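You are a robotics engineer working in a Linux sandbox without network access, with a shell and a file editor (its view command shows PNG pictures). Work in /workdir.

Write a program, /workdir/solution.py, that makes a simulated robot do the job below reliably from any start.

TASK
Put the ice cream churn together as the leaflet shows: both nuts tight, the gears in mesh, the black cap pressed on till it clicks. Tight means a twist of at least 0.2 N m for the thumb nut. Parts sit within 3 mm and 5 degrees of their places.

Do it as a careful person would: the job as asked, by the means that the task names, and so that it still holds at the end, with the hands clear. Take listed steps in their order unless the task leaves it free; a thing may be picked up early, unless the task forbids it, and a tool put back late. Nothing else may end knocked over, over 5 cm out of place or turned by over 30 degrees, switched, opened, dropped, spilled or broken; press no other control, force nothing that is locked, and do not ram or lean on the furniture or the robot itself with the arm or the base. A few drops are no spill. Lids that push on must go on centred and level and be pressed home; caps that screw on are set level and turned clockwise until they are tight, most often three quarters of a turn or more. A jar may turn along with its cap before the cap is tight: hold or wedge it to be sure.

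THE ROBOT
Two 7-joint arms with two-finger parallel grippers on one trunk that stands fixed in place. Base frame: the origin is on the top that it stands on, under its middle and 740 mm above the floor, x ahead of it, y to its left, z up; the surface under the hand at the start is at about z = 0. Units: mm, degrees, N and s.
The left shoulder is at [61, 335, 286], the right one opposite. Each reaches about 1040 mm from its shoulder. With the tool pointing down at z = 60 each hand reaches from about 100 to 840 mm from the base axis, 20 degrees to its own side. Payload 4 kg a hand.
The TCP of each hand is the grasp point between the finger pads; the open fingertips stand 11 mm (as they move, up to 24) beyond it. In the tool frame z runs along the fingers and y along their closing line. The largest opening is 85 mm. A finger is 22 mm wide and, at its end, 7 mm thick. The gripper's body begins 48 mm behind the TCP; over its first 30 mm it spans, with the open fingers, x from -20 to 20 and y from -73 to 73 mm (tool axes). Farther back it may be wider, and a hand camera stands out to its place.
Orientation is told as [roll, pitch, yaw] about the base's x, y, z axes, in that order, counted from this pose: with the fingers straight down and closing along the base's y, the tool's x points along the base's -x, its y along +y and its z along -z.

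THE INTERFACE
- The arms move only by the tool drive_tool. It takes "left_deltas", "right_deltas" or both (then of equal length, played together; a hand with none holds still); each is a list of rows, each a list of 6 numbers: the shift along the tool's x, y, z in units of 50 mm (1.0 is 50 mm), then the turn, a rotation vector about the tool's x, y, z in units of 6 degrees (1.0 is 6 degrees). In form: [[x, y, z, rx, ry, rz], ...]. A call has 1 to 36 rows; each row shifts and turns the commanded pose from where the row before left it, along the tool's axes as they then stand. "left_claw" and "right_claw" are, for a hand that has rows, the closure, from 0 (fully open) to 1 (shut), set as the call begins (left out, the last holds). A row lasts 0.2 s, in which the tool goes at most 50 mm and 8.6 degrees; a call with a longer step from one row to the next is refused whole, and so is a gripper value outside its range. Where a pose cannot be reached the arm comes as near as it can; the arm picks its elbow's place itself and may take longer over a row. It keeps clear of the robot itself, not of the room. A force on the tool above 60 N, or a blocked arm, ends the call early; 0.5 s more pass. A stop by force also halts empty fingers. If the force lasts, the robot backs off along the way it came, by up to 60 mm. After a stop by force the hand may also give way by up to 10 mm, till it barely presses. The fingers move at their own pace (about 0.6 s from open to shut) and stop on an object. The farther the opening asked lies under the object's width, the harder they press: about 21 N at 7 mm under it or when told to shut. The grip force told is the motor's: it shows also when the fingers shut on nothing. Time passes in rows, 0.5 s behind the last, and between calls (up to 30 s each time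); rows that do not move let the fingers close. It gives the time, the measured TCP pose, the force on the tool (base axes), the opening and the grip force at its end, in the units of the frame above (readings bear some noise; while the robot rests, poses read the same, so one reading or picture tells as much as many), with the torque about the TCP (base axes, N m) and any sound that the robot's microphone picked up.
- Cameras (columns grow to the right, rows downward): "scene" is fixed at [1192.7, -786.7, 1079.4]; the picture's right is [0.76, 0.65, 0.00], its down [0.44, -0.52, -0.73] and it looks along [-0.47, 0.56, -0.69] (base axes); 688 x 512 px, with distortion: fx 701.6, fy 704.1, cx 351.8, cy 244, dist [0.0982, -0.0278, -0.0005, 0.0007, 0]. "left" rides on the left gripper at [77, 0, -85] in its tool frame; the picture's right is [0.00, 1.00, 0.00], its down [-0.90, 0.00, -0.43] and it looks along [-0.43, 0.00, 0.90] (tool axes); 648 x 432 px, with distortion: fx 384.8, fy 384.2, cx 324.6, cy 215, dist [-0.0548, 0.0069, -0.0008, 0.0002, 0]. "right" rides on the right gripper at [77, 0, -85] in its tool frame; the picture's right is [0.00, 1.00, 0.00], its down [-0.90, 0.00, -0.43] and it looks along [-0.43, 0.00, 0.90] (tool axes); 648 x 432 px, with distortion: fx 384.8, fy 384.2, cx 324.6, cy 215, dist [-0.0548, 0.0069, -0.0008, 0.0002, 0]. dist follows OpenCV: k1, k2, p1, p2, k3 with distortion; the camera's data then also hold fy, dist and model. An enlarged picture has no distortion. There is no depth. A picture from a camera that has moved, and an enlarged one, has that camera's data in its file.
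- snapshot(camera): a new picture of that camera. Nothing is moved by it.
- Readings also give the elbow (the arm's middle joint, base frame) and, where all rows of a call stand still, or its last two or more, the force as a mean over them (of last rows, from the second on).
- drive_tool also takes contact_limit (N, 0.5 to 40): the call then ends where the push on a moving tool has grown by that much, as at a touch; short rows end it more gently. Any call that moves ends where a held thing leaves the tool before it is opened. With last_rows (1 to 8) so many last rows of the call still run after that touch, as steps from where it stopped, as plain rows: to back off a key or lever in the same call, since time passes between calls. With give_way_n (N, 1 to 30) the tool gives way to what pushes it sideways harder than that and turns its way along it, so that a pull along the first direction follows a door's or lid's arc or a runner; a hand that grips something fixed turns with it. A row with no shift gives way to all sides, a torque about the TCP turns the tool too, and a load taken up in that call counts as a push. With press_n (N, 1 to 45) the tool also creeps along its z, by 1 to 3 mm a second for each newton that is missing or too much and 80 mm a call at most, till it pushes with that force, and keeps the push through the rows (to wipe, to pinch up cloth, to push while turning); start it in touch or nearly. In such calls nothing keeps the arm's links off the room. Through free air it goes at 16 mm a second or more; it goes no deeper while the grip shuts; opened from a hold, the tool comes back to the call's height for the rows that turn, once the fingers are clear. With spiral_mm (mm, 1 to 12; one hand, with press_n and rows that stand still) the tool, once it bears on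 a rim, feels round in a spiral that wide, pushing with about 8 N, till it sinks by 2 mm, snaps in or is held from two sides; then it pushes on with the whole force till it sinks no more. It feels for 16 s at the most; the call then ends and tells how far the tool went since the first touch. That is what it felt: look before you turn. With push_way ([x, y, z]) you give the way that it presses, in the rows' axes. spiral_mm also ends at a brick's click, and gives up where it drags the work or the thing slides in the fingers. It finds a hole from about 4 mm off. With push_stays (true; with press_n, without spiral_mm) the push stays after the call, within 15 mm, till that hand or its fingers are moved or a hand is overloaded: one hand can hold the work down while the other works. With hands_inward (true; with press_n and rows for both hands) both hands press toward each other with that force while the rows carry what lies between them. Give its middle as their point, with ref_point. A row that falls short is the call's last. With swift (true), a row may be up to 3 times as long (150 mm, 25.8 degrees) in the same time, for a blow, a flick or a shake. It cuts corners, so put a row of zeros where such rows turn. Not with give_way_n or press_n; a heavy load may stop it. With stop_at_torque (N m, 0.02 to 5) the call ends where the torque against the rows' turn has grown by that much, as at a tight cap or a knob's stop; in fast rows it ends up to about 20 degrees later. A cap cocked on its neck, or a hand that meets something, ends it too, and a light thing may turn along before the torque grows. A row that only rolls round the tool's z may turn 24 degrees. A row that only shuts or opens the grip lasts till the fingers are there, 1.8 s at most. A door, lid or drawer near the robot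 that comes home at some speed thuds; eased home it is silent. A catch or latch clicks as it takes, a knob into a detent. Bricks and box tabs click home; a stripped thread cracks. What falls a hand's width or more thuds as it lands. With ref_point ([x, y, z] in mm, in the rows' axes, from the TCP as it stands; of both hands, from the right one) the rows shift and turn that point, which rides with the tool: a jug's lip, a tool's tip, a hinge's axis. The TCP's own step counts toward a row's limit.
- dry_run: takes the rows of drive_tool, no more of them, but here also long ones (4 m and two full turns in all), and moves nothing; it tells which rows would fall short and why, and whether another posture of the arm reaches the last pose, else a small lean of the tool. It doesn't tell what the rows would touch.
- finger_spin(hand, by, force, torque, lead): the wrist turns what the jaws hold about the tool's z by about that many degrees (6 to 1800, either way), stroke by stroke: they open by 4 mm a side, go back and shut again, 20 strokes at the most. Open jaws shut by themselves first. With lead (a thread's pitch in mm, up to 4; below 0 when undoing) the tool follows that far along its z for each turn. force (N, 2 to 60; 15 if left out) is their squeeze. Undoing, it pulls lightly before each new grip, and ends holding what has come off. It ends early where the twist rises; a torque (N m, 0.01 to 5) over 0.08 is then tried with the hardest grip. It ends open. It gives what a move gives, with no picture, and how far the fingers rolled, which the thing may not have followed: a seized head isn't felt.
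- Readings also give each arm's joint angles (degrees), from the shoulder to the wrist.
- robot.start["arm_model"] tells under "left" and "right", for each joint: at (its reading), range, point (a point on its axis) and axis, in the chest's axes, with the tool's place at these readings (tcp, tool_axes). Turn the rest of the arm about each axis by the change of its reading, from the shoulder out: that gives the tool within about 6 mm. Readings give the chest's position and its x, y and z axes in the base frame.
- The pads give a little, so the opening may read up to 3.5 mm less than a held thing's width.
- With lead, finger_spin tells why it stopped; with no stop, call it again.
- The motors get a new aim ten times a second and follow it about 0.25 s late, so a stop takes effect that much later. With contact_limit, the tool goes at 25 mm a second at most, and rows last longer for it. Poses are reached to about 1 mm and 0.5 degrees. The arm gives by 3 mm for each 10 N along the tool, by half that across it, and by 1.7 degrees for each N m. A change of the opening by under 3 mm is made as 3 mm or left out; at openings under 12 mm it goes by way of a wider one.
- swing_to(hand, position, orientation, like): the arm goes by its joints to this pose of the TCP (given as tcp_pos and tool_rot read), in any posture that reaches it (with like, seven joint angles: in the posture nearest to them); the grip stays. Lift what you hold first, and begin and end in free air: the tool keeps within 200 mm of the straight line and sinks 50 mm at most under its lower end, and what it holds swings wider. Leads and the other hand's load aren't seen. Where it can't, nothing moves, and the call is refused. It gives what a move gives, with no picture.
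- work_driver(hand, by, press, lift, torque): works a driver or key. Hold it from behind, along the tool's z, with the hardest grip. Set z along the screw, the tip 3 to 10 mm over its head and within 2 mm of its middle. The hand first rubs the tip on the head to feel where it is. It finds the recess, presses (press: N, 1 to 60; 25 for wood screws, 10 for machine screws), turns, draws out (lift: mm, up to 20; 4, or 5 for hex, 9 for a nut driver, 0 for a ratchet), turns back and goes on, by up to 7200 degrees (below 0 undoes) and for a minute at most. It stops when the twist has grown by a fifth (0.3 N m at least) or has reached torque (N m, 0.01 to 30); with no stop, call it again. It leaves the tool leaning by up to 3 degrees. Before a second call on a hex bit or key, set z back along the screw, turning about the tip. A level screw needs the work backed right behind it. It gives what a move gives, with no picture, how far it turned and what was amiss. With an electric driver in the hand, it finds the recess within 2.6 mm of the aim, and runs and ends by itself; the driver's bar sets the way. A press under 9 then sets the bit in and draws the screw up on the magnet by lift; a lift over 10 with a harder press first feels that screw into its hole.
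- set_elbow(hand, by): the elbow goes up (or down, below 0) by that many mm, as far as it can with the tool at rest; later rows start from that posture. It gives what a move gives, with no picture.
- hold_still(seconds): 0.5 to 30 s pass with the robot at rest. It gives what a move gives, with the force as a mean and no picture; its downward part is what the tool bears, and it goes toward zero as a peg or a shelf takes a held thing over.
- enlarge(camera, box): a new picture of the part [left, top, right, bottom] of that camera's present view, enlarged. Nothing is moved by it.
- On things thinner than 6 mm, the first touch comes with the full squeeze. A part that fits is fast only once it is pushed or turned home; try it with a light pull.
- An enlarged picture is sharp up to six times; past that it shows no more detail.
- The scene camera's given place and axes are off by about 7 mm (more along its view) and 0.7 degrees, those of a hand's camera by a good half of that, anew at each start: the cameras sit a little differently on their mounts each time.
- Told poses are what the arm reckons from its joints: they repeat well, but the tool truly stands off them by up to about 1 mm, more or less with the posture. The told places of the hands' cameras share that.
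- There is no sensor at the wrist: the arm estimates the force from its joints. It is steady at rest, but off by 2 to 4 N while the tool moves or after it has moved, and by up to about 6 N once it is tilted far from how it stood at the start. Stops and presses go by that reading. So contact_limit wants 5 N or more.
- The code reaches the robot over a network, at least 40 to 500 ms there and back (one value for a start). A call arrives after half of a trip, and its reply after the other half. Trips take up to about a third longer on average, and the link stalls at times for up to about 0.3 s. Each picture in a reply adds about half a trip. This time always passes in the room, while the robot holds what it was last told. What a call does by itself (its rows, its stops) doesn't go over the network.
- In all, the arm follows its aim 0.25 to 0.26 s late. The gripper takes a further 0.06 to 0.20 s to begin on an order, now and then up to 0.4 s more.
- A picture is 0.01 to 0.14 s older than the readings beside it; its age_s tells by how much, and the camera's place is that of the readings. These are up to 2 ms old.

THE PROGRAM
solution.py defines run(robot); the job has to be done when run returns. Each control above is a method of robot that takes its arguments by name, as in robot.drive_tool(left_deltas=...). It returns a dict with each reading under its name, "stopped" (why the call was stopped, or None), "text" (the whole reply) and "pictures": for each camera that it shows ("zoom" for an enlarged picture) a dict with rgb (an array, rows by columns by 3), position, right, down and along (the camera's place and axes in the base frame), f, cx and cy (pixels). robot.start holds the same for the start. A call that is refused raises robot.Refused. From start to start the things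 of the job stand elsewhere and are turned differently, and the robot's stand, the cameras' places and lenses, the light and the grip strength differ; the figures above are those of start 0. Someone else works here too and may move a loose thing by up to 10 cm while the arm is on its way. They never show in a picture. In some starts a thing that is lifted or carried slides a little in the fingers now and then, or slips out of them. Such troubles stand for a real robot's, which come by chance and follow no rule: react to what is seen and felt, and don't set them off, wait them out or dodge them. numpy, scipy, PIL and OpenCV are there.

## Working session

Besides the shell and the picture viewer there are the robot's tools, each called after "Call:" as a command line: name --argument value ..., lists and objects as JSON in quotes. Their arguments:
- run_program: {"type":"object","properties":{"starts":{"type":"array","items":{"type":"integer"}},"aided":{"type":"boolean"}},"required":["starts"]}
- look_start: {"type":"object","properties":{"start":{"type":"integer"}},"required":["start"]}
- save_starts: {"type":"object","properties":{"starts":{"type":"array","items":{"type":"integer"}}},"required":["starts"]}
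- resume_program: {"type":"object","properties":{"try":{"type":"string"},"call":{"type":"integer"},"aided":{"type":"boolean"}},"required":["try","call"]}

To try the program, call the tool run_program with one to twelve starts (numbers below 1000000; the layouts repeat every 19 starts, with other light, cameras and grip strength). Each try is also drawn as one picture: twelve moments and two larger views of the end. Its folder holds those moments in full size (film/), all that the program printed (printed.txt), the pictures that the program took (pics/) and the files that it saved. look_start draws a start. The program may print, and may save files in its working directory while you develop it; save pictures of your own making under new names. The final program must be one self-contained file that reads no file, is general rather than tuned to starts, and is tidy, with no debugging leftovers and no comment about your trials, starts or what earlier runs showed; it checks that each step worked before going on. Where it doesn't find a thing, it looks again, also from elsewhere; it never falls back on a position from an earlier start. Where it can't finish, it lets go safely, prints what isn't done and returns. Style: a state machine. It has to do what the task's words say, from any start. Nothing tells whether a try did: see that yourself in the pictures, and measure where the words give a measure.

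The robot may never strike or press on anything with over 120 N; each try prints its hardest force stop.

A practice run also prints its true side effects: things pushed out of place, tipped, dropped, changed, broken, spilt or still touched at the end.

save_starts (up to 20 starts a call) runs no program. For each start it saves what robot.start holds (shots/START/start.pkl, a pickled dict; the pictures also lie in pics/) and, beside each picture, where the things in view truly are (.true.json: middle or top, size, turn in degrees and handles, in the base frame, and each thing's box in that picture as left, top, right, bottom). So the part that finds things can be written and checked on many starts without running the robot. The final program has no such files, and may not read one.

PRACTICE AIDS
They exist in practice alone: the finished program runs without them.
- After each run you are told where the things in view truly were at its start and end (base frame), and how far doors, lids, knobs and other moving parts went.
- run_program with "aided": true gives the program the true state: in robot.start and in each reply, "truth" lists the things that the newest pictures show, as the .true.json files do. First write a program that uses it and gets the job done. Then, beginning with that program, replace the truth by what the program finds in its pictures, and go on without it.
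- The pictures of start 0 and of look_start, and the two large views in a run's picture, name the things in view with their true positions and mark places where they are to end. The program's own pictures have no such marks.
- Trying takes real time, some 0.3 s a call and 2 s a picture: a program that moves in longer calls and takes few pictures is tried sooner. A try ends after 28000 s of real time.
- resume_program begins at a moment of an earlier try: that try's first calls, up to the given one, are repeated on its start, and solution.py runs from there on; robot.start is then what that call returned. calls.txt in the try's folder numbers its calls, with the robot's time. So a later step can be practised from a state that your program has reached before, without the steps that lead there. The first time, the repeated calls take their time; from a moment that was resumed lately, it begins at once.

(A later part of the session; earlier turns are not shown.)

View /tmp/m0.png

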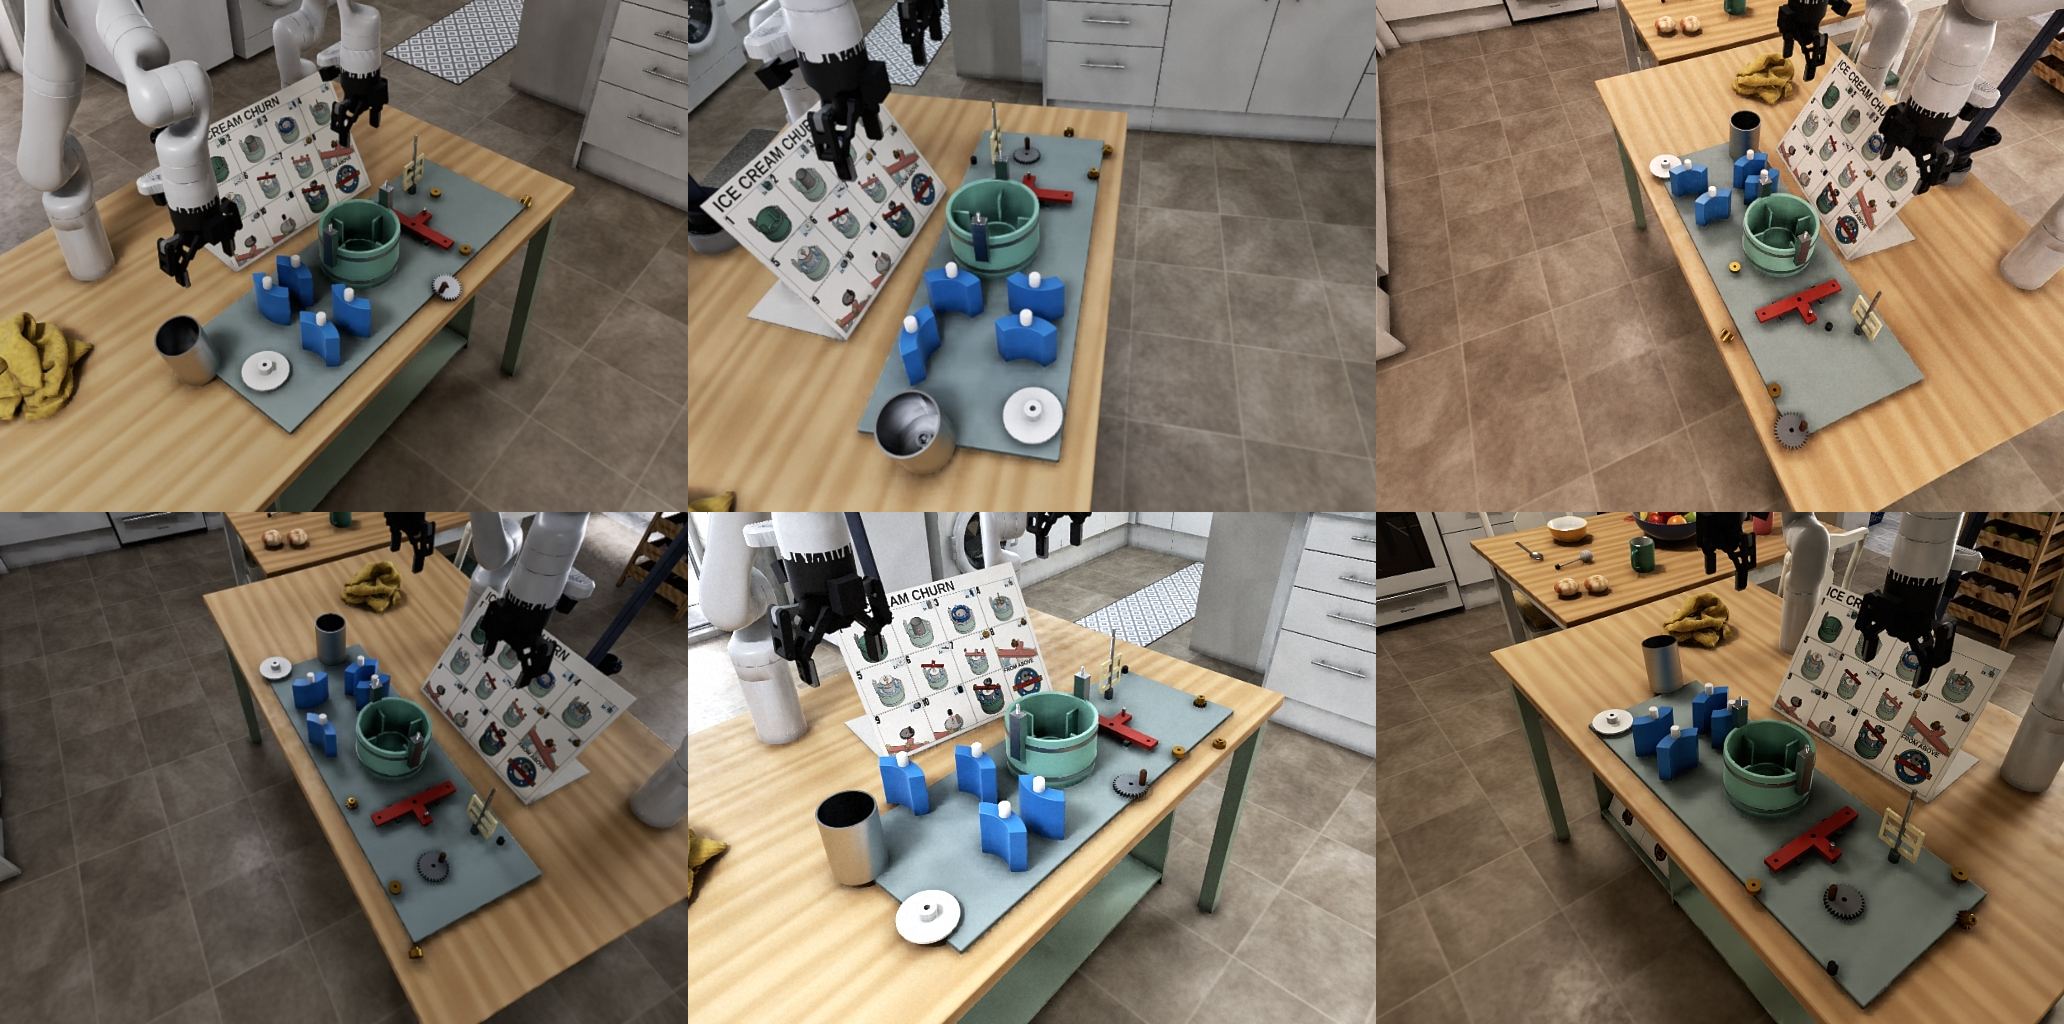

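```bash
cd /workdir; python3 -c "
import json,pickle
from collections import defaultdict
T=defaultdict(list)
for i in range(19):
    seen=set()
    for c in ['scene','left','right']:
        for t in json.load(open(f'shots/{i}/pics/000_{c}.true.json'))['things']:
            k=(t['name'],tuple(t['centre']))
            if k in seen: continue
            seen.add(k)
            T[t['name']].append((i,t['centre'],t['size'],t['yaw'],t['tilt'],t['foot_top_z']))
for k,v in T.items():
    print(k)
    for r in v: print('  ',*r)
for i in range(19):
    d=pickle.load(open(f'shots/{i}/start.pkl','rb'))
    print(i,d['left_tcp_pos'],d['left_tool_rot'],d['right_tcp_pos'],d['right_tool_rot'],d['chest position'],d['pictures']['scene']['position'],d['pictures']['scene']['f'],d['pictures']['left']['f'],d['pictures']['left']['rgb'].shape)
"
```

```text
steel canister
   0 [448.0, -375.0, 65.0] [84.0, 84.0, 115.0] -102.0 14 [-2.0, 133.0]
   1 [538.0, -373.0, 66.0] [84.0, 84.0, 115.0] 58.0 15 [-4.0, 136.0]
   2 [480.0, -292.0, 69.0] [84.0, 84.0, 115.0] -15.0 0 [11.0, 126.0]
   3 [480.0, -438.0, 69.0] [84.0, 84.0, 115.0] -175.0 0 [11.0, 126.0]
   4 [499.0, -451.0, 69.0] [84.0, 84.0, 115.0] -73.0 0 [11.0, 126.0]
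   5 [452.0, -389.0, 63.0] [84.0, 84.0, 115.0] -57.0 10 [-3.0, 130.0]
   6 [385.0, -375.0, 69.0] [84.0, 84.0, 115.0] -175.0 0 [11.0, 126.0]
   7 [478.0, -265.0, 69.0] [84.0, 84.0, 115.0] -144.0 0 [11.0, 126.0]
   8 [528.0, -348.0, 69.0] [84.0, 84.0, 115.0] 161.0 0 [11.0, 126.0]
   9 [215.0, -211.0, 69.0] [84.0, 84.0, 115.0] -48.0 0 [11.0, 126.0]
   10 [474.0, -334.0, 69.0] [84.0, 84.0, 115.0] -60.0 0 [11.0, 126.0]
   11 [510.0, -420.0, 69.0] [84.0, 84.0, 115.0] 1.0 0 [11.0, 126.0]
   12 [515.0, -331.0, 69.0] [84.0, 84.0, 115.0] -29.0 0 [11.0, 126.0]
   13 [245.0, -241.0, 69.0] [84.0, 84.0, 115.0] -106.0 0 [11.0, 126.0]
   14 [686.0, -219.0, 69.0] [84.0, 84.0, 115.0] 135.0 0 [11.0, 126.0]
   15 [231.0, -209.0, 69.0] [84.0, 84.0, 115.0] 164.0 0 [11.0, 126.0]
   16 [452.0, -345.0, 69.0] [84.0, 84.0, 115.0] -136.0 0 [11.0, 126.0]
   17 [552.0, -369.0, 69.0] [84.0, 84.0, 115.0] 174.0 0 [11.0, 126.0]
   18 [425.0, -374.0, 69.0] [84.0, 84.0, 115.0] 160.0 0 [11.0, 126.0]
freezer block
   0 [605.0, -105.0, 64.0] [37.0, 100.0, 105.0] -90.0 0 [11.0, 116.0]
   0 [605.0, -193.0, 64.0] [37.0, 100.0, 105.0] 90.0 0 [11.0, 116.0]
   0 [465.0, -115.0, 64.0] [37.0, 100.0, 105.0] 90.0 0 [11.0, 116.0]
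   0 [465.0, -183.0, 64.0] [37.0, 100.0, 105.0] -90.0 0 [11.0, 116.0]
   1 [655.0, -105.0, 64.0] [37.0, 100.0, 105.0] -90.0 0 [11.0, 116.0]
   1 [655.0, -193.0, 64.0] [37.0, 100.0, 105.0] 90.0 0 [11.0, 116.0]
   1 [515.0, -115.0, 64.0] [37.0, 100.0, 105.0] 90.0 0 [11.0, 116.0]
   1 [490.0, -227.0, 64.0] [37.0, 100.0, 105.0] 175.0 0 [11.0, 116.0]
   2 [655.0, -105.0, 64.0] [37.0, 100.0, 105.0] -90.0 0 [11.0, 116.0]
   2 [676.0, -214.0, 64.0] [37.0, 100.0, 105.0] -106.0 0 [11.0, 116.0]
   2 [515.0, -115.0, 64.0] [37.0, 100.0, 105.0] 90.0 0 [11.0, 116.0]
   2 [515.0, -183.0, 64.0] [37.0, 100.0, 105.0] -90.0 0 [11.0, 116.0]
   3 [640.0, -147.0, 64.0] [37.0, 100.0, 105.0] -160.0 0 [11.0, 116.0]
   3 [605.0, -293.0, 64.0] [37.0, 100.0, 105.0] 90.0 0 [11.0, 116.0]
   3 [465.0, -215.0, 64.0] [37.0, 100.0, 105.0] 90.0 0 [11.0, 116.0]
   3 [465.0, -283.0, 64.0] [37.0, 100.0, 105.0] -90.0 0 [11.0, 116.0]
   4 [655.0, -205.0, 64.0] [37.0, 100.0, 105.0] -90.0 0 [11.0, 116.0]
   4 [655.0, -293.0, 64.0] [37.0, 100.0, 105.0] 90.0 0 [11.0, 116.0]
   4 [515.0, -215.0, 64.0] [37.0, 100.0, 105.0] 90.0 0 [11.0, 116.0]
   4 [442.0, -314.0, 64.0] [37.0, 100.0, 105.0] 101.0 0 [11.0, 116.0]
   5 [605.0, -105.0, 64.0] [37.0, 100.0, 105.0] -90.0 0 [11.0, 116.0]
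   5 [605.0, -193.0, 64.0] [37.0, 100.0, 105.0] 90.0 0 [11.0, 116.0]
   5 [465.0, -115.0, 64.0] [37.0, 100.0, 105.0] 90.0 0 [11.0, 116.0]
   5 [465.0, -183.0, 64.0] [37.0, 100.0, 105.0] -90.0 0 [11.0, 116.0]
   6 [555.0, -155.0, 64.0] [37.0, 100.0, 105.0] -90.0 0 [11.0, 116.0]
   6 [555.0, -243.0, 64.0] [37.0, 100.0, 105.0] 90.0 0 [11.0, 116.0]
   6 [415.0, -165.0, 64.0] [37.0, 100.0, 105.0] 90.0 0 [11.0, 116.0]
   6 [375.0, -262.0, 64.0] [37.0, 100.0, 105.0] -147.0 0 [11.0, 116.0]
   7 [685.0, -36.0, 64.0] [37.0, 100.0, 105.0] 155.0 0 [11.0, 116.0]
   7 [655.0, -143.0, 64.0] [37.0, 100.0, 105.0] 90.0 0 [11.0, 116.0]
   7 [500.0, -51.0, 64.0] [37.0, 100.0, 105.0] -95.0 0 [11.0, 116.0]
   7 [444.0, -162.0, 64.0] [37.0, 100.0, 105.0] -80.0 0 [11.0, 116.0]
   8 [655.0, -105.0, 64.0] [37.0, 100.0, 105.0] -90.0 0 [11.0, 116.0]
   8 [638.0, -192.0, 64.0] [37.0, 100.0, 105.0] -159.0 0 [11.0, 116.0]
   8 [515.0, -115.0, 64.0] [37.0, 100.0, 105.0] 90.0 0 [11.0, 116.0]
   8 [513.0, -196.0, 64.0] [37.0, 100.0, 105.0] -90.0 0 [11.0, 116.0]
   9 [495.0, -148.0, 64.0] [37.0, 100.0, 105.0] -135.0 0 [11.0, 116.0]
   9 [433.0, -211.0, 64.0] [37.0, 100.0, 105.0] 45.0 0 [11.0, 116.0]
   9 [389.0, -57.0, 64.0] [37.0, 100.0, 105.0] 45.0 0 [11.0, 116.0]
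   9 [321.0, -88.0, 64.0] [37.0, 100.0, 105.0] 36.0 0 [11.0, 116.0]
   10 [630.0, -111.0, 64.0] [37.0, 100.0, 105.0] 83.0 0 [11.0, 116.0]
   10 [596.0, -219.0, 64.0] [37.0, 100.0, 105.0] 92.0 0 [11.0, 116.0]
   10 [465.0, -115.0, 64.0] [37.0, 100.0, 105.0] 90.0 0 [11.0, 116.0]
   10 [415.0, -194.0, 64.0] [37.0, 100.0, 105.0] -104.0 0 [11.0, 116.0]
   11 [605.0, -205.0, 64.0] [37.0, 100.0, 105.0] -90.0 0 [11.0, 116.0]
   11 [605.0, -293.0, 64.0] [37.0, 100.0, 105.0] 90.0 0 [11.0, 116.0]
   11 [465.0, -215.0, 64.0] [37.0, 100.0, 105.0] 90.0 0 [11.0, 116.0]
   11 [398.0, -329.0, 64.0] [37.0, 100.0, 105.0] -45.0 0 [11.0, 116.0]
   12 [655.0, -105.0, 64.0] [37.0, 100.0, 105.0] -90.0 0 [11.0, 116.0]
   12 [641.0, -197.0, 64.0] [37.0, 100.0, 105.0] -103.0 0 [11.0, 116.0]
   12 [515.0, -115.0, 64.0] [37.0, 100.0, 105.0] 90.0 0 [11.0, 116.0]
   12 [515.0, -183.0, 64.0] [37.0, 100.0, 105.0] -90.0 0 [11.0, 116.0]
   13 [492.0, -178.0, 64.0] [37.0, 100.0, 105.0] -118.0 0 [11.0, 116.0]
   13 [433.0, -211.0, 64.0] [37.0, 100.0, 105.0] 45.0 0 [11.0, 116.0]
   13 [374.0, -47.0, 64.0] [37.0, 100.0, 105.0] -137.0 0 [11.0, 116.0]
   13 [341.0, -104.0, 64.0] [37.0, 100.0, 105.0] -135.0 0 [11.0, 116.0]
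   14 [643.0, 0.0, 64.0] [37.0, 100.0, 105.0] -45.0 0 [11.0, 116.0]
   14 [665.0, -60.0, 64.0] [37.0, 100.0, 105.0] -48.0 0 [11.0, 116.0]
   14 [504.0, -125.0, 64.0] [37.0, 100.0, 105.0] 149.0 0 [11.0, 116.0]
   14 [557.0, -170.0, 64.0] [37.0, 100.0, 105.0] -39.0 0 [11.0, 116.0]
   15 [495.0, -148.0, 64.0] [37.0, 100.0, 105.0] -135.0 0 [11.0, 116.0]
   15 [433.0, -211.0, 64.0] [37.0, 100.0, 105.0] 45.0 0 [11.0, 116.0]
   15 [389.0, -57.0, 64.0] [37.0, 100.0, 105.0] 45.0 0 [11.0, 116.0]
   15 [273.0, -94.0, 64.0] [37.0, 100.0, 105.0] 18.0 0 [11.0, 116.0]
   16 [621.0, -156.0, 64.0] [37.0, 100.0, 105.0] -93.0 0 [11.0, 116.0]
   16 [605.0, -243.0, 64.0] [37.0, 100.0, 105.0] 90.0 0 [11.0, 116.0]
   16 [465.0, -165.0, 64.0] [37.0, 100.0, 105.0] 90.0 0 [11.0, 116.0]
   16 [410.0, -233.0, 64.0] [37.0, 100.0, 105.0] 106.0 0 [11.0, 116.0]
   17 [662.0, -180.0, 64.0] [37.0, 100.0, 105.0] 75.0 0 [11.0, 116.0]
   17 [655.0, -243.0, 64.0] [37.0, 100.0, 105.0] 90.0 0 [11.0, 116.0]
   17 [454.0, -142.0, 64.0] [37.0, 100.0, 105.0] -95.0 0 [11.0, 116.0]
   17 [515.0, -233.0, 64.0] [37.0, 100.0, 105.0] -90.0 0 [11.0, 116.0]
   18 [555.0, -155.0, 64.0] [37.0, 100.0, 105.0] -90.0 0 [11.0, 116.0]
   18 [563.0, -255.0, 64.0] [37.0, 100.0, 105.0] 71.0 0 [11.0, 116.0]
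   18 [430.0, -170.0, 64.0] [37.0, 100.0, 105.0] -88.0 0 [11.0, 116.0]
   18 [415.0, -233.0, 64.0] [37.0, 100.0, 105.0] -90.0 0 [11.0, 116.0]
churn paddle
   0 [445.0, 310.0, 94.0] [73.0, 8.0, 165.0] 90.0 0 [11.0, 176.0]
   1 [495.0, 310.0, 94.0] [73.0, 8.0, 165.0] 90.0 0 [11.0, 176.0]
   2 [495.0, 310.0, 94.0] [73.0, 8.0, 165.0] 90.0 0 [11.0, 176.0]
   3 [445.0, 210.0, 94.0] [73.0, 8.0, 165.0] 90.0 0 [11.0, 176.0]
   4 [495.0, 210.0, 94.0] [73.0, 8.0, 165.0] 90.0 0 [11.0, 176.0]
   5 [445.0, 310.0, 94.0] [73.0, 8.0, 165.0] 90.0 0 [11.0, 176.0]
   6 [395.0, 260.0, 94.0] [73.0, 8.0, 165.0] 90.0 0 [11.0, 176.0]
   7 [495.0, 360.0, 94.0] [73.0, 8.0, 165.0] 90.0 0 [11.0, 176.0]
   8 [495.0, 310.0, 94.0] [73.0, 8.0, 165.0] 90.0 0 [11.0, 176.0]
   9 [675.0, 258.0, 94.0] [73.0, 8.0, 165.0] 45.0 0 [11.0, 176.0]
   10 [445.0, 310.0, 94.0] [73.0, 8.0, 165.0] 90.0 0 [11.0, 176.0]
   11 [445.0, 210.0, 94.0] [73.0, 8.0, 165.0] 90.0 0 [11.0, 176.0]
   12 [495.0, 310.0, 94.0] [73.0, 8.0, 165.0] 90.0 0 [11.0, 176.0]
   13 [675.0, 258.0, 94.0] [73.0, 8.0, 165.0] 45.0 0 [11.0, 176.0]
   14 [237.0, 180.0, 94.0] [73.0, 8.0, 165.0] 135.0 0 [11.0, 176.0]
   15 [675.0, 258.0, 94.0] [73.0, 8.0, 165.0] 45.0 0 [11.0, 176.0]
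   16 [445.0, 260.0, 94.0] [73.0, 8.0, 165.0] 90.0 0 [11.0, 176.0]
   17 [495.0, 260.0, 94.0] [73.0, 8.0, 165.0] 90.0 0 [11.0, 176.0]
   18 [395.0, 260.0, 94.0] [73.0, 8.0, 165.0] 90.0 0 [11.0, 176.0]
white canister lid
   0 [559.0, -295.0, 25.0] [88.0, 88.0, 27.0] -84.0 0 [11.0, 38.0]
   1 [683.0, -298.0, 25.0] [88.0, 88.0, 27.0] -141.0 0 [11.0, 38.0]
   2 [705.0, -322.0, 25.0] [88.0, 88.0, 27.0] -86.0 0 [11.0, 38.0]
   3 [646.0, -453.0, 25.0] [88.0, 88.0, 27.0] -99.0 0 [11.0, 38.0]
   4 [659.0, -450.0, 25.0] [88.0, 88.0, 27.0] -41.0 0 [11.0, 38.0]
   5 [636.0, -318.0, 25.0] [88.0, 88.0, 27.0] 48.0 0 [11.0, 38.0]
   6 [622.0, -348.0, 25.0] [88.0, 88.0, 27.0] 84.0 0 [11.0, 38.0]
   7 [721.0, -295.0, 21.0] [88.0, 88.0, 27.0] 28.0 13 [-4.0, 46.0]
   8 [671.0, -338.0, 25.0] [88.0, 88.0, 27.0] 78.0 0 [11.0, 38.0]
   9 [357.0, -320.0, 25.0] [88.0, 88.0, 27.0] -108.0 0 [11.0, 38.0]
   10 [610.0, -313.0, 25.0] [88.0, 88.0, 27.0] 86.0 0 [11.0, 38.0]
   11 [646.0, -402.0, 25.0] [88.0, 88.0, 27.0] 63.0 0 [11.0, 38.0]
   12 [652.0, -331.0, 25.0] [88.0, 88.0, 27.0] 126.0 0 [11.0, 38.0]
   13 [374.0, -334.0, 25.0] [88.0, 88.0, 27.0] 113.0 0 [11.0, 38.0]
   14 [780.0, -164.0, 25.0] [88.0, 88.0, 27.0] 49.0 0 [11.0, 38.0]
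   15 [349.0, -368.0, 21.0] [88.0, 88.0, 27.0] 63.0 12 [-2.0, 44.0]
   16 [620.0, -389.0, 25.0] [88.0, 88.0, 27.0] 5.0 0 [11.0, 38.0]
   17 [678.0, -338.0, 25.0] [88.0, 88.0, 27.0] -149.0 0 [11.0, 38.0]
   18 [568.0, -436.0, 19.0] [88.0, 88.0, 27.0] -53.0 10 [-4.0, 43.0]
red bridge
   0 [530.0, 221.0, 36.0] [204.0, 70.0, 30.0] 0.0 0 [21.0, 51.0]
   1 [580.0, 221.0, 36.0] [204.0, 70.0, 30.0] 0.0 0 [21.0, 51.0]
   2 [580.0, 221.0, 36.0] [204.0, 70.0, 30.0] 0.0 0 [21.0, 51.0]
   3 [530.0, 121.0, 36.0] [204.0, 70.0, 30.0] 0.0 0 [21.0, 51.0]
   4 [580.0, 121.0, 36.0] [204.0, 70.0, 30.0] 0.0 0 [21.0, 51.0]
   5 [530.0, 221.0, 36.0] [204.0, 70.0, 30.0] 0.0 0 [21.0, 51.0]
   6 [480.0, 171.0, 36.0] [204.0, 70.0, 30.0] 0.0 0 [21.0, 51.0]
   7 [580.0, 271.0, 36.0] [204.0, 70.0, 30.0] 0.0 0 [21.0, 51.0]
   8 [580.0, 221.0, 36.0] [204.0, 70.0, 30.0] 0.0 0 [21.0, 51.0]
   9 [672.0, 135.0, 36.0] [204.0, 70.0, 30.0] -45.0 0 [21.0, 51.0]
   10 [530.0, 221.0, 36.0] [204.0, 70.0, 30.0] 0.0 0 [21.0, 51.0]
   11 [530.0, 121.0, 36.0] [204.0, 70.0, 30.0] 0.0 0 [21.0, 51.0]
   12 [580.0, 221.0, 36.0] [204.0, 70.0, 30.0] 0.0 0 [21.0, 51.0]
   13 [672.0, 135.0, 36.0] [204.0, 70.0, 30.0] -45.0 0 [21.0, 51.0]
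   14 [360.0, 177.0, 36.0] [204.0, 70.0, 30.0] 45.0 0 [21.0, 51.0]
   15 [672.0, 135.0, 36.0] [204.0, 70.0, 30.0] -45.0 0 [21.0, 51.0]
   16 [530.0, 171.0, 36.0] [204.0, 70.0, 30.0] 0.0 0 [21.0, 51.0]
   17 [580.0, 171.0, 36.0] [204.0, 70.0, 30.0] 0.0 0 [21.0, 51.0]
   18 [480.0, 171.0, 36.0] [204.0, 70.0, 30.0] 0.0 0 [21.0, 51.0]
small gear
   0 [673.0, 455.0, 17.0] [28.0, 28.0, 21.0] 172.0 37 [-1.0, 35.0]
   1 [717.0, 296.0, 22.0] [28.0, 28.0, 21.0] -90.0 0 [11.0, 32.0]
   2 [760.0, 206.0, 12.0] [28.0, 28.0, 21.0] -125.0 115 [-8.0, 32.0]
   3 [652.0, 36.0, 22.0] [28.0, 28.0, 21.0] -11.0 0 [11.0, 32.0]
   4 [664.0, 314.0, 22.0] [28.0, 28.0, 21.0] -41.0 0 [11.0, 32.0]
   5 [453.0, 454.0, 17.0] [28.0, 28.0, 21.0] -34.0 39 [-4.0, 37.0]
   6 [625.0, 289.0, 22.0] [28.0, 28.0, 21.0] -171.0 0 [11.0, 32.0]
   7 [724.0, 353.0, 22.0] [28.0, 28.0, 21.0] -176.0 0 [11.0, 32.0]
   8 [729.0, 207.0, 22.0] [28.0, 28.0, 21.0] -32.0 0 [11.0, 32.0]
   9 [498.0, 170.0, 22.0] [28.0, 28.0, 21.0] 168.0 0 [11.0, 32.0]
   10 [349.0, 378.0, 12.0] [28.0, 28.0, 21.0] 88.0 115 [-8.0, 32.0]
   11 [665.0, 292.0, 22.0] [28.0, 28.0, 21.0] 82.0 0 [11.0, 32.0]
   12 [700.0, 397.0, 22.0] [28.0, 28.0, 21.0] -165.0 0 [11.0, 32.0]
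   13 [817.0, 89.0, 22.0] [28.0, 28.0, 21.0] 78.0 0 [11.0, 32.0]
   14 [308.0, 327.0, 22.0] [28.0, 28.0, 21.0] -43.0 0 [11.0, 32.0]
   15 [832.0, 337.0, 12.0] [28.0, 28.0, 21.0] -49.0 115 [-8.0, 32.0]
   16 [519.0, 286.0, 22.0] [28.0, 28.0, 21.0] 82.0 0 [11.0, 32.0]
   17 [431.0, 227.0, 22.0] [28.0, 28.0, 21.0] -148.0 0 [11.0, 32.0]
   18 [355.0, 404.0, 17.0] [28.0, 28.0, 21.0] 166.0 40 [-3.0, 36.0]
crank gear
   0 [695.0, 102.0, 28.0] [64.0, 64.0, 40.0] -95.0 15 [-1.0, 56.0]
   1 [556.0, 348.0, 31.0] [64.0, 64.0, 40.0] 95.0 0 [11.0, 51.0]
   2 [727.0, 428.0, 31.0] [64.0, 64.0, 40.0] 165.0 0 [11.0, 51.0]
   3 [570.0, 239.0, 31.0] [64.0, 64.0, 40.0] -174.0 0 [11.0, 51.0]
   4 [710.0, -21.0, 31.0] [64.0, 64.0, 40.0] 40.0 0 [11.0, 51.0]
   5 [578.0, 317.0, 31.0] [64.0, 64.0, 40.0] -44.0 0 [11.0, 51.0]
   6 [550.0, 270.0, 31.0] [64.0, 64.0, 40.0] 90.0 0 [11.0, 51.0]
   7 [435.0, 440.0, 31.0] [64.0, 64.0, 40.0] -84.0 0 [11.0, 51.0]
   8 [695.0, 325.0, 31.0] [64.0, 64.0, 40.0] 145.0 0 [11.0, 51.0]
   9 [817.0, 250.0, 31.0] [64.0, 64.0, 40.0] 14.0 0 [11.0, 51.0]
   10 [554.0, 323.0, 31.0] [64.0, 64.0, 40.0] -141.0 0 [11.0, 51.0]
   11 [430.0, 308.0, 31.0] [64.0, 64.0, 40.0] 116.0 0 [11.0, 51.0]
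   12 [581.0, 328.0, 31.0] [64.0, 64.0, 40.0] -55.0 0 [11.0, 51.0]
   13 [901.0, 162.0, 31.0] [64.0, 64.0, 40.0] 106.0 0 [11.0, 51.0]
   14 [305.0, 244.0, 31.0] [64.0, 64.0, 40.0] -139.0 0 [11.0, 51.0]
   15 [716.0, 207.0, 31.0] [64.0, 64.0, 40.0] 134.0 0 [11.0, 51.0]
   16 [689.0, 311.0, 29.0] [64.0, 64.0, 40.0] 107.0 18 [-3.0, 61.0]
   17 [495.0, 370.0, 31.0] [64.0, 64.0, 40.0] -79.0 0 [11.0, 51.0]
   18 [462.0, 264.0, 31.0] [64.0, 64.0, 40.0] -25.0 0 [11.0, 51.0]
thumb nut
   0 [662.0, 214.0, 19.0] [26.0, 26.0, 15.0] -30.0 0 [11.0, 26.0]
   0 [497.0, 334.0, 19.0] [26.0, 26.0, 15.0] -36.0 0 [11.0, 26.0]
   1 [739.0, 404.0, 10.0] [26.0, 26.0, 15.0] -154.0 25 [-4.0, 24.0]
   1 [641.0, 459.0, 12.0] [26.0, 26.0, 15.0] 4.0 90 [-5.0, 29.0]
   2 [672.0, 61.0, 19.0] [26.0, 26.0, 15.0] 136.0 0 [11.0, 26.0]
   2 [722.0, 352.0, 19.0] [26.0, 26.0, 15.0] -98.0 0 [11.0, 26.0]
   3 [662.0, 244.0, 19.0] [26.0, 26.0, 15.0] 122.0 0 [11.0, 26.0]
   3 [687.0, 360.0, 12.0] [26.0, 26.0, 15.0] 159.0 90 [-5.0, 29.0]
   4 [762.0, 217.0, 8.0] [26.0, 26.0, 15.0] -112.0 180 [0.0, 15.0]
   4 [725.0, 119.0, 19.0] [26.0, 26.0, 15.0] 157.0 0 [11.0, 26.0]
   5 [677.0, 211.0, 19.0] [26.0, 26.0, 15.0] 119.0 0 [11.0, 26.0]
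   5 [394.0, 400.0, 19.0] [26.0, 26.0, 15.0] 170.0 0 [11.0, 26.0]
   6 [384.0, 355.0, 19.0] [26.0, 26.0, 15.0] 89.0 0 [11.0, 26.0]
   6 [534.0, 409.0, 12.0] [26.0, 26.0, 15.0] -175.0 90 [-5.0, 29.0]
   7 [677.0, 162.0, 19.0] [26.0, 26.0, 15.0] 91.0 0 [11.0, 26.0]
   7 [585.0, 342.0, 19.0] [26.0, 26.0, 15.0] -44.0 0 [11.0, 26.0]
   8 [703.0, 419.0, 19.0] [26.0, 26.0, 15.0] 96.0 0 [11.0, 26.0]
   8 [547.0, 359.0, 19.0] [26.0, 26.0, 15.0] 63.0 0 [11.0, 26.0]
   9 [592.0, 253.0, 19.0] [26.0, 26.0, 15.0] -31.0 0 [11.0, 26.0]
   9 [712.0, 398.0, 12.0] [26.0, 26.0, 15.0] 37.0 65 [-7.0, 31.0]
   10 [654.0, 68.0, 19.0] [26.0, 26.0, 15.0] 66.0 0 [11.0, 26.0]
   10 [636.0, 479.0, 8.0] [26.0, 26.0, 15.0] -26.0 180 [0.0, 15.0]
   11 [641.0, 20.0, 19.0] [26.0, 26.0, 15.0] -112.0 0 [11.0, 26.0]
   11 [481.0, 218.0, 19.0] [26.0, 26.0, 15.0] -9.0 0 [11.0, 26.0]
   12 [719.0, 347.0, 19.0] [26.0, 26.0, 15.0] -146.0 0 [11.0, 26.0]
   12 [535.0, 459.0, 12.0] [26.0, 26.0, 15.0] -5.0 90 [-5.0, 29.0]
   13 [704.0, 393.0, 10.0] [26.0, 26.0, 15.0] -61.0 24 [-4.0, 23.0]
   13 [760.0, 315.0, 19.0] [26.0, 26.0, 15.0] 132.0 0 [11.0, 26.0]
   14 [282.0, 399.0, 19.0] [26.0, 26.0, 15.0] -42.0 0 [11.0, 26.0]
   14 [239.0, 105.0, 19.0] [26.0, 26.0, 15.0] 160.0 0 [11.0, 26.0]
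   15 [712.0, -6.0, 19.0] [26.0, 26.0, 15.0] -26.0 0 [11.0, 26.0]
   15 [606.0, 258.0, 19.0] [26.0, 26.0, 15.0] -148.0 0 [11.0, 26.0]
   16 [667.0, 431.0, 8.0] [26.0, 26.0, 15.0] 24.0 180 [0.0, 15.0]
   16 [400.0, 298.0, 19.0] [26.0, 26.0, 15.0] -70.0 0 [11.0, 26.0]
   17 [722.0, 165.0, 19.0] [26.0, 26.0, 15.0] -133.0 0 [11.0, 26.0]
   17 [528.0, 249.0, 19.0] [26.0, 26.0, 15.0] 84.0 0 [11.0, 26.0]
   18 [627.0, 191.0, 19.0] [26.0, 26.0, 15.0] -70.0 0 [11.0, 26.0]
   18 [345.0, 286.0, 19.0] [26.0, 26.0, 15.0] 75.0 0 [11.0, 26.0]
pin cap
   0 [397.0, 360.0, 20.0] [15.0, 15.0, 17.0] 130.0 0 [11.0, 28.0]
   1 [439.0, 307.0, 20.0] [15.0, 15.0, 17.0] 118.0 0 [11.0, 28.0]
   2 [550.0, 278.0, 20.0] [15.0, 15.0, 17.0] 100.0 0 [11.0, 28.0]
   3 [413.0, 254.0, 20.0] [15.0, 15.0, 17.0] -79.0 0 [11.0, 28.0]
   4 [456.0, 331.0, 20.0] [15.0, 15.0, 17.0] -139.0 0 [11.0, 28.0]
   5 [676.0, 383.0, 20.0] [15.0, 15.0, 17.0] 43.0 0 [11.0, 28.0]
   6 [483.0, 351.0, 20.0] [15.0, 15.0, 17.0] 71.0 0 [11.0, 28.0]
   7 [708.0, 266.0, 20.0] [15.0, 15.0, 17.0] 22.0 0 [11.0, 28.0]
   8 [479.0, 468.0, 9.0] [15.0, 15.0, 17.0] -44.0 180 [0.0, 17.0]
   9 [698.0, 236.0, 20.0] [15.0, 15.0, 17.0] -159.0 0 [11.0, 28.0]
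   10 [679.0, 211.0, 20.0] [15.0, 15.0, 17.0] 69.0 0 [11.0, 28.0]
   11 [387.0, 107.0, 20.0] [15.0, 15.0, 17.0] 126.0 0 [11.0, 28.0]
   12 [468.0, 307.0, 20.0] [15.0, 15.0, 17.0] -28.0 0 [11.0, 28.0]
   13 [665.0, 293.0, 20.0] [15.0, 15.0, 17.0] 132.0 0 [11.0, 28.0]
   14 [192.0, 145.0, 20.0] [15.0, 15.0, 17.0] -93.0 0 [11.0, 28.0]
   15 [716.0, 367.0, 20.0] [15.0, 15.0, 17.0] -132.0 0 [11.0, 28.0]
   16 [580.0, 249.0, 20.0] [15.0, 15.0, 17.0] 4.0 0 [11.0, 28.0]
   17 [437.0, 291.0, 20.0] [15.0, 15.0, 17.0] 67.0 0 [11.0, 28.0]
   18 [606.0, 296.0, 20.0] [15.0, 15.0, 17.0] 22.0 0 [11.0, 28.0]
churn pail
   0 [500.0, 45.0, 95.0] [196.0, 170.0, 168.0] 90.0 0 [11.0, 179.0]
   1 [550.0, 45.0, 95.0] [196.0, 170.0, 168.0] 90.0 0 [11.0, 179.0]
   2 [550.0, 45.0, 95.0] [196.0, 170.0, 168.0] 90.0 0 [11.0, 179.0]
   3 [500.0, -55.0, 95.0] [196.0, 170.0, 168.0] 90.0 0 [11.0, 179.0]
   4 [550.0, -55.0, 95.0] [196.0, 170.0, 168.0] 90.0 0 [11.0, 179.0]
   5 [500.0, 45.0, 95.0] [196.0, 170.0, 168.0] 90.0 0 [11.0, 179.0]
   6 [450.0, -5.0, 95.0] [196.0, 170.0, 168.0] 90.0 0 [11.0, 179.0]
   7 [550.0, 95.0, 95.0] [196.0, 170.0, 168.0] 90.0 0 [11.0, 179.0]
   8 [550.0, 45.0, 95.0] [196.0, 170.0, 168.0] 90.0 0 [11.0, 179.0]
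   9 [527.0, 32.0, 95.0] [196.0, 170.0, 168.0] 45.0 0 [11.0, 179.0]
   10 [500.0, 45.0, 95.0] [196.0, 170.0, 168.0] 90.0 0 [11.0, 179.0]
   11 [500.0, -55.0, 95.0] [196.0, 170.0, 168.0] 90.0 0 [11.0, 179.0]
   12 [550.0, 45.0, 95.0] [196.0, 170.0, 168.0] 90.0 0 [11.0, 179.0]
   13 [527.0, 32.0, 95.0] [196.0, 170.0, 168.0] 45.0 0 [11.0, 179.0]
   14 [463.0, 32.0, 95.0] [196.0, 170.0, 168.0] 135.0 0 [11.0, 179.0]
   15 [527.0, 32.0, 95.0] [196.0, 170.0, 168.0] 45.0 0 [11.0, 179.0]
   16 [500.0, -5.0, 95.0] [196.0, 170.0, 168.0] 90.0 0 [11.0, 179.0]
   17 [550.0, -5.0, 95.0] [196.0, 170.0, 168.0] 90.0 0 [11.0, 179.0]
   18 [450.0, -5.0, 95.0] [196.0, 170.0, 168.0] 90.0 0 [11.0, 179.0]
ice cream churn leaflet
   0 [236.0, 71.0, 133.0] [420.0, 193.0, 265.0] 86.0 0 [0.0, 265.0]
   1 [279.0, 16.0, 133.0] [420.0, 193.0, 265.0] 83.0 0 [0.0, 265.0]
   2 [301.0, -61.0, 133.0] [420.0, 193.0, 265.0] 86.0 0 [0.0, 265.0]
   3 [212.0, -8.0, 133.0] [420.0, 193.0, 265.0] 92.0 0 [0.0, 265.0]
   4 [257.0, -40.0, 133.0] [420.0, 193.0, 265.0] 80.0 0 [0.0, 265.0]
   5 [197.0, 45.0, 133.0] [420.0, 193.0, 265.0] 94.0 0 [0.0, 265.0]
   6 [207.0, 64.0, 133.0] [420.0, 193.0, 265.0] 92.0 0 [0.0, 265.0]
   7 [247.0, 89.0, 133.0] [420.0, 193.0, 265.0] 86.0 0 [0.0, 265.0]
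   8 [259.0, -43.0, 133.0] [420.0, 193.0, 265.0] 96.0 0 [0.0, 265.0]
   9 [379.0, 255.0, 133.0] [420.0, 193.0, 265.0] 48.0 0 [0.0, 265.0]
   10 [247.0, 6.0, 133.0] [420.0, 193.0, 265.0] 91.0 0 [0.0, 265.0]
   11 [217.0, -25.0, 133.0] [420.0, 193.0, 265.0] 91.0 0 [0.0, 265.0]
   12 [290.0, 6.0, 133.0] [420.0, 193.0, 265.0] 86.0 0 [0.0, 265.0]
   13 [396.0, 293.0, 133.0] [420.0, 193.0, 265.0] 49.0 0 [0.0, 265.0]
   14 [251.0, -154.0, 133.0] [420.0, 193.0, 265.0] 144.0 0 [0.0, 265.0]
   16 [220.0, -25.0, 133.0] [420.0, 193.0, 265.0] 83.0 0 [0.0, 265.0]
   17 [250.0, 16.0, 133.0] [420.0, 193.0, 265.0] 78.0 0 [0.0, 265.0]
   18 [167.0, -47.0, 133.0] [420.0, 193.0, 265.0] 87.0 0 [0.0, 265.0]
ice cream churn board
   0 [530.0, 45.0, 17.0] [800.0, 300.0, 33.0] 90.0 0 [0.0, 33.0]
   1 [580.0, 45.0, 17.0] [800.0, 300.0, 33.0] 90.0 0 [0.0, 33.0]
   2 [580.0, 45.0, 17.0] [800.0, 300.0, 33.0] 90.0 0 [0.0, 33.0]
   3 [530.0, -55.0, 17.0] [800.0, 300.0, 33.0] 90.0 0 [0.0, 33.0]
   4 [580.0, -55.0, 17.0] [800.0, 300.0, 33.0] 90.0 0 [0.0, 33.0]
   5 [530.0, 45.0, 17.0] [800.0, 300.0, 33.0] 90.0 0 [0.0, 33.0]
   6 [480.0, -5.0, 17.0] [800.0, 300.0, 33.0] 90.0 0 [0.0, 33.0]
   7 [580.0, 95.0, 17.0] [800.0, 300.0, 33.0] 90.0 0 [0.0, 33.0]
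   8 [580.0, 45.0, 17.0] [800.0, 300.0, 33.0] 90.0 0 [0.0, 33.0]
   9 [548.0, 11.0, 17.0] [800.0, 300.0, 33.0] 45.0 0 [0.0, 33.0]
   10 [530.0, 45.0, 17.0] [800.0, 300.0, 33.0] 90.0 0 [0.0, 33.0]
   11 [530.0, -55.0, 17.0] [800.0, 300.0, 33.0] 90.0 0 [0.0, 33.0]
   12 [580.0, 45.0, 17.0] [800.0, 300.0, 33.0] 90.0 0 [0.0, 33.0]
   13 [548.0, 11.0, 17.0] [800.0, 300.0, 33.0] 45.0 0 [0.0, 33.0]
   14 [484.0, 53.0, 17.0] [800.0, 300.0, 33.0] 135.0 0 [0.0, 33.0]
   15 [548.0, 11.0, 17.0] [800.0, 300.0, 33.0] 45.0 0 [0.0, 33.0]
   16 [530.0, -5.0, 17.0] [800.0, 300.0, 33.0] 90.0 0 [0.0, 33.0]
   17 [580.0, -5.0, 17.0] [800.0, 300.0, 33.0] 90.0 0 [0.0, 33.0]
   18 [480.0, -5.0, 17.0] [800.0, 300.0, 33.0] 90.0 0 [0.0, 33.0]
0 [446.3, 110.5, 288.5] [0.0, 0.0, 0.0] [498.7, -335.6, 288.6] [0.0, 0.0, -0.1] [-0.2, -0.0, 285.7] [1192.7 -786.7 1079.4] 701.6 384.8 (432, 648, 3)
1 [431.0, 160.0, 355.6] [0.0, 0.0, 0.0] [435.9, -146.6, 357.2] [0.0, 0.1, 0.1] [-0.1, 0.1, 285.6] [ 767.3 -707.5  786.8] 556.4 384.8 (432, 648, 3)
2 [419.6, 187.4, 346.5] [-0.1, 0.0, 0.0] [430.3, -162.3, 349.9] [0.0, 0.0, 0.0] [0.1, -0.0, 285.9] [943.6 587.1 904.4] 452.9 384.8 (432, 648, 3)
3 [368.9, 72.9, 334.8] [-0.1, 0.0, 0.0] [372.5, -270.4, 364.8] [0.1, -0.1, -0.1] [0.1, 0.1, 285.7] [895.1 500.5 882.3] 444.3 384.8 (432, 648, 3)
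4 [453.3, 76.6, 366.4] [0.1, -0.1, 0.0] [494.7, -403.4, 335.9] [0.0, 0.0, 0.0] [-0.1, 0.1, 285.7] [1114.8 -737.2  690.9] 585.8 384.8 (432, 648, 3)
5 [412.2, 203.6, 329.9] [0.0, 0.0, 0.0] [416.8, -194.6, 337.5] [0.0, -0.2, 0.0] [0.0, 0.2, 285.8] [1060.5  616.2  774.1] 548.5 384.8 (432, 648, 3)
6 [357.5, 117.4, 381.9] [0.0, -0.1, 0.0] [499.1, -335.4, 244.3] [0.0, 0.0, 0.0] [-0.0, 0.0, 285.9] [1088.6 -785.4 1096.9] 701.6 384.8 (432, 648, 3)
7 [504.8, 201.2, 292.8] [-0.1, -0.1, 0.0] [443.5, -118.5, 289.1] [0.0, 0.1, 0.0] [0.1, -0.2, 285.8] [1114.7 -525.8  770.3] 533.5 384.8 (432, 648, 3)
8 [415.5, 196.7, 379.9] [0.0, 0.0, 0.0] [349.8, -137.1, 388.3] [0.0, -0.1, 0.0] [0.2, -0.1, 285.7] [ 943.5 -673.7  750.5] 543.9 384.8 (432, 648, 3)
9 [430.4, 160.3, 339.9] [0.1, 0.0, 0.0] [421.9, -182.0, 305.4] [0.0, 0.0, 0.1] [-0.2, -0.1, 285.7] [1481.   227.4 1113.2] 701.6 384.8 (432, 648, 3)
10 [435.9, 146.1, 350.7] [0.0, 0.0, 0.0] [427.3, -170.1, 356.1] [0.0, 0.0, -0.1] [0.1, 0.0, 286.0] [995.1 507.9 911.5] 484.4 384.8 (432, 648, 3)
11 [454.4, 69.9, 376.9] [0.0, 0.0, 0.0] [392.8, -239.5, 385.0] [0.1, -0.1, 0.0] [-0.0, 0.1, 285.7] [ 815.5 -667.9  836.7] 510.7 384.8 (432, 648, 3)
12 [440.4, 132.5, 346.3] [0.0, 0.1, 0.0] [474.5, -265.3, 303.6] [0.0, -0.1, 0.0] [-0.0, -0.1, 285.8] [1014.9 -490.8  858.5] 531.0 384.8 (432, 648, 3)
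13 [420.2, 186.6, 377.7] [0.1, 0.0, 0.0] [430.8, -161.4, 306.4] [0.1, 0.1, -0.1] [0.0, -0.0, 285.8] [ 305.9 -854.6  669.8] 621.3 384.8 (432, 648, 3)
14 [362.8, 100.6, 367.5] [0.0, 0.0, 0.0] [480.7, -254.0, 317.4] [0.0, 0.0, -0.1] [-0.1, 0.0, 285.9] [1122.6  122.7  865. ] 584.9 384.8 (432, 648, 3)
15 [408.2, 653.0, 373.2] [0.0, 0.0, 0.0] [357.5, -117.4, 385.7] [-0.1, 0.1, 0.0] [0.1, 0.1, 286.0] [1122.9  387.3  975.5] 440.0 384.8 (432, 648, 3)
16 [434.1, 152.5, 304.9] [0.0, 0.0, 0.0] [491.1, -233.0, 314.9] [0.0, 0.0, 0.0] [-0.0, 0.0, 285.9] [ 645.3 -788.5  704.7] 533.8 384.8 (432, 648, 3)
17 [428.8, 165.8, 371.6] [-0.2, -0.3, 0.0] [429.4, -164.8, 295.5] [0.0, 0.0, 0.0] [-0.1, -0.2, 285.7] [1083.7  447.4  881.2] 558.5 384.8 (432, 648, 3)
18 [434.2, 151.6, 298.0] [-0.1, 0.0, 0.1] [454.9, -297.7, 340.6] [-0.1, 0.0, 0.0] [0.1, 0.0, 285.7] [ 1107.1 -1010.9   884.9] 701.6 384.8 (432, 648, 3)
```

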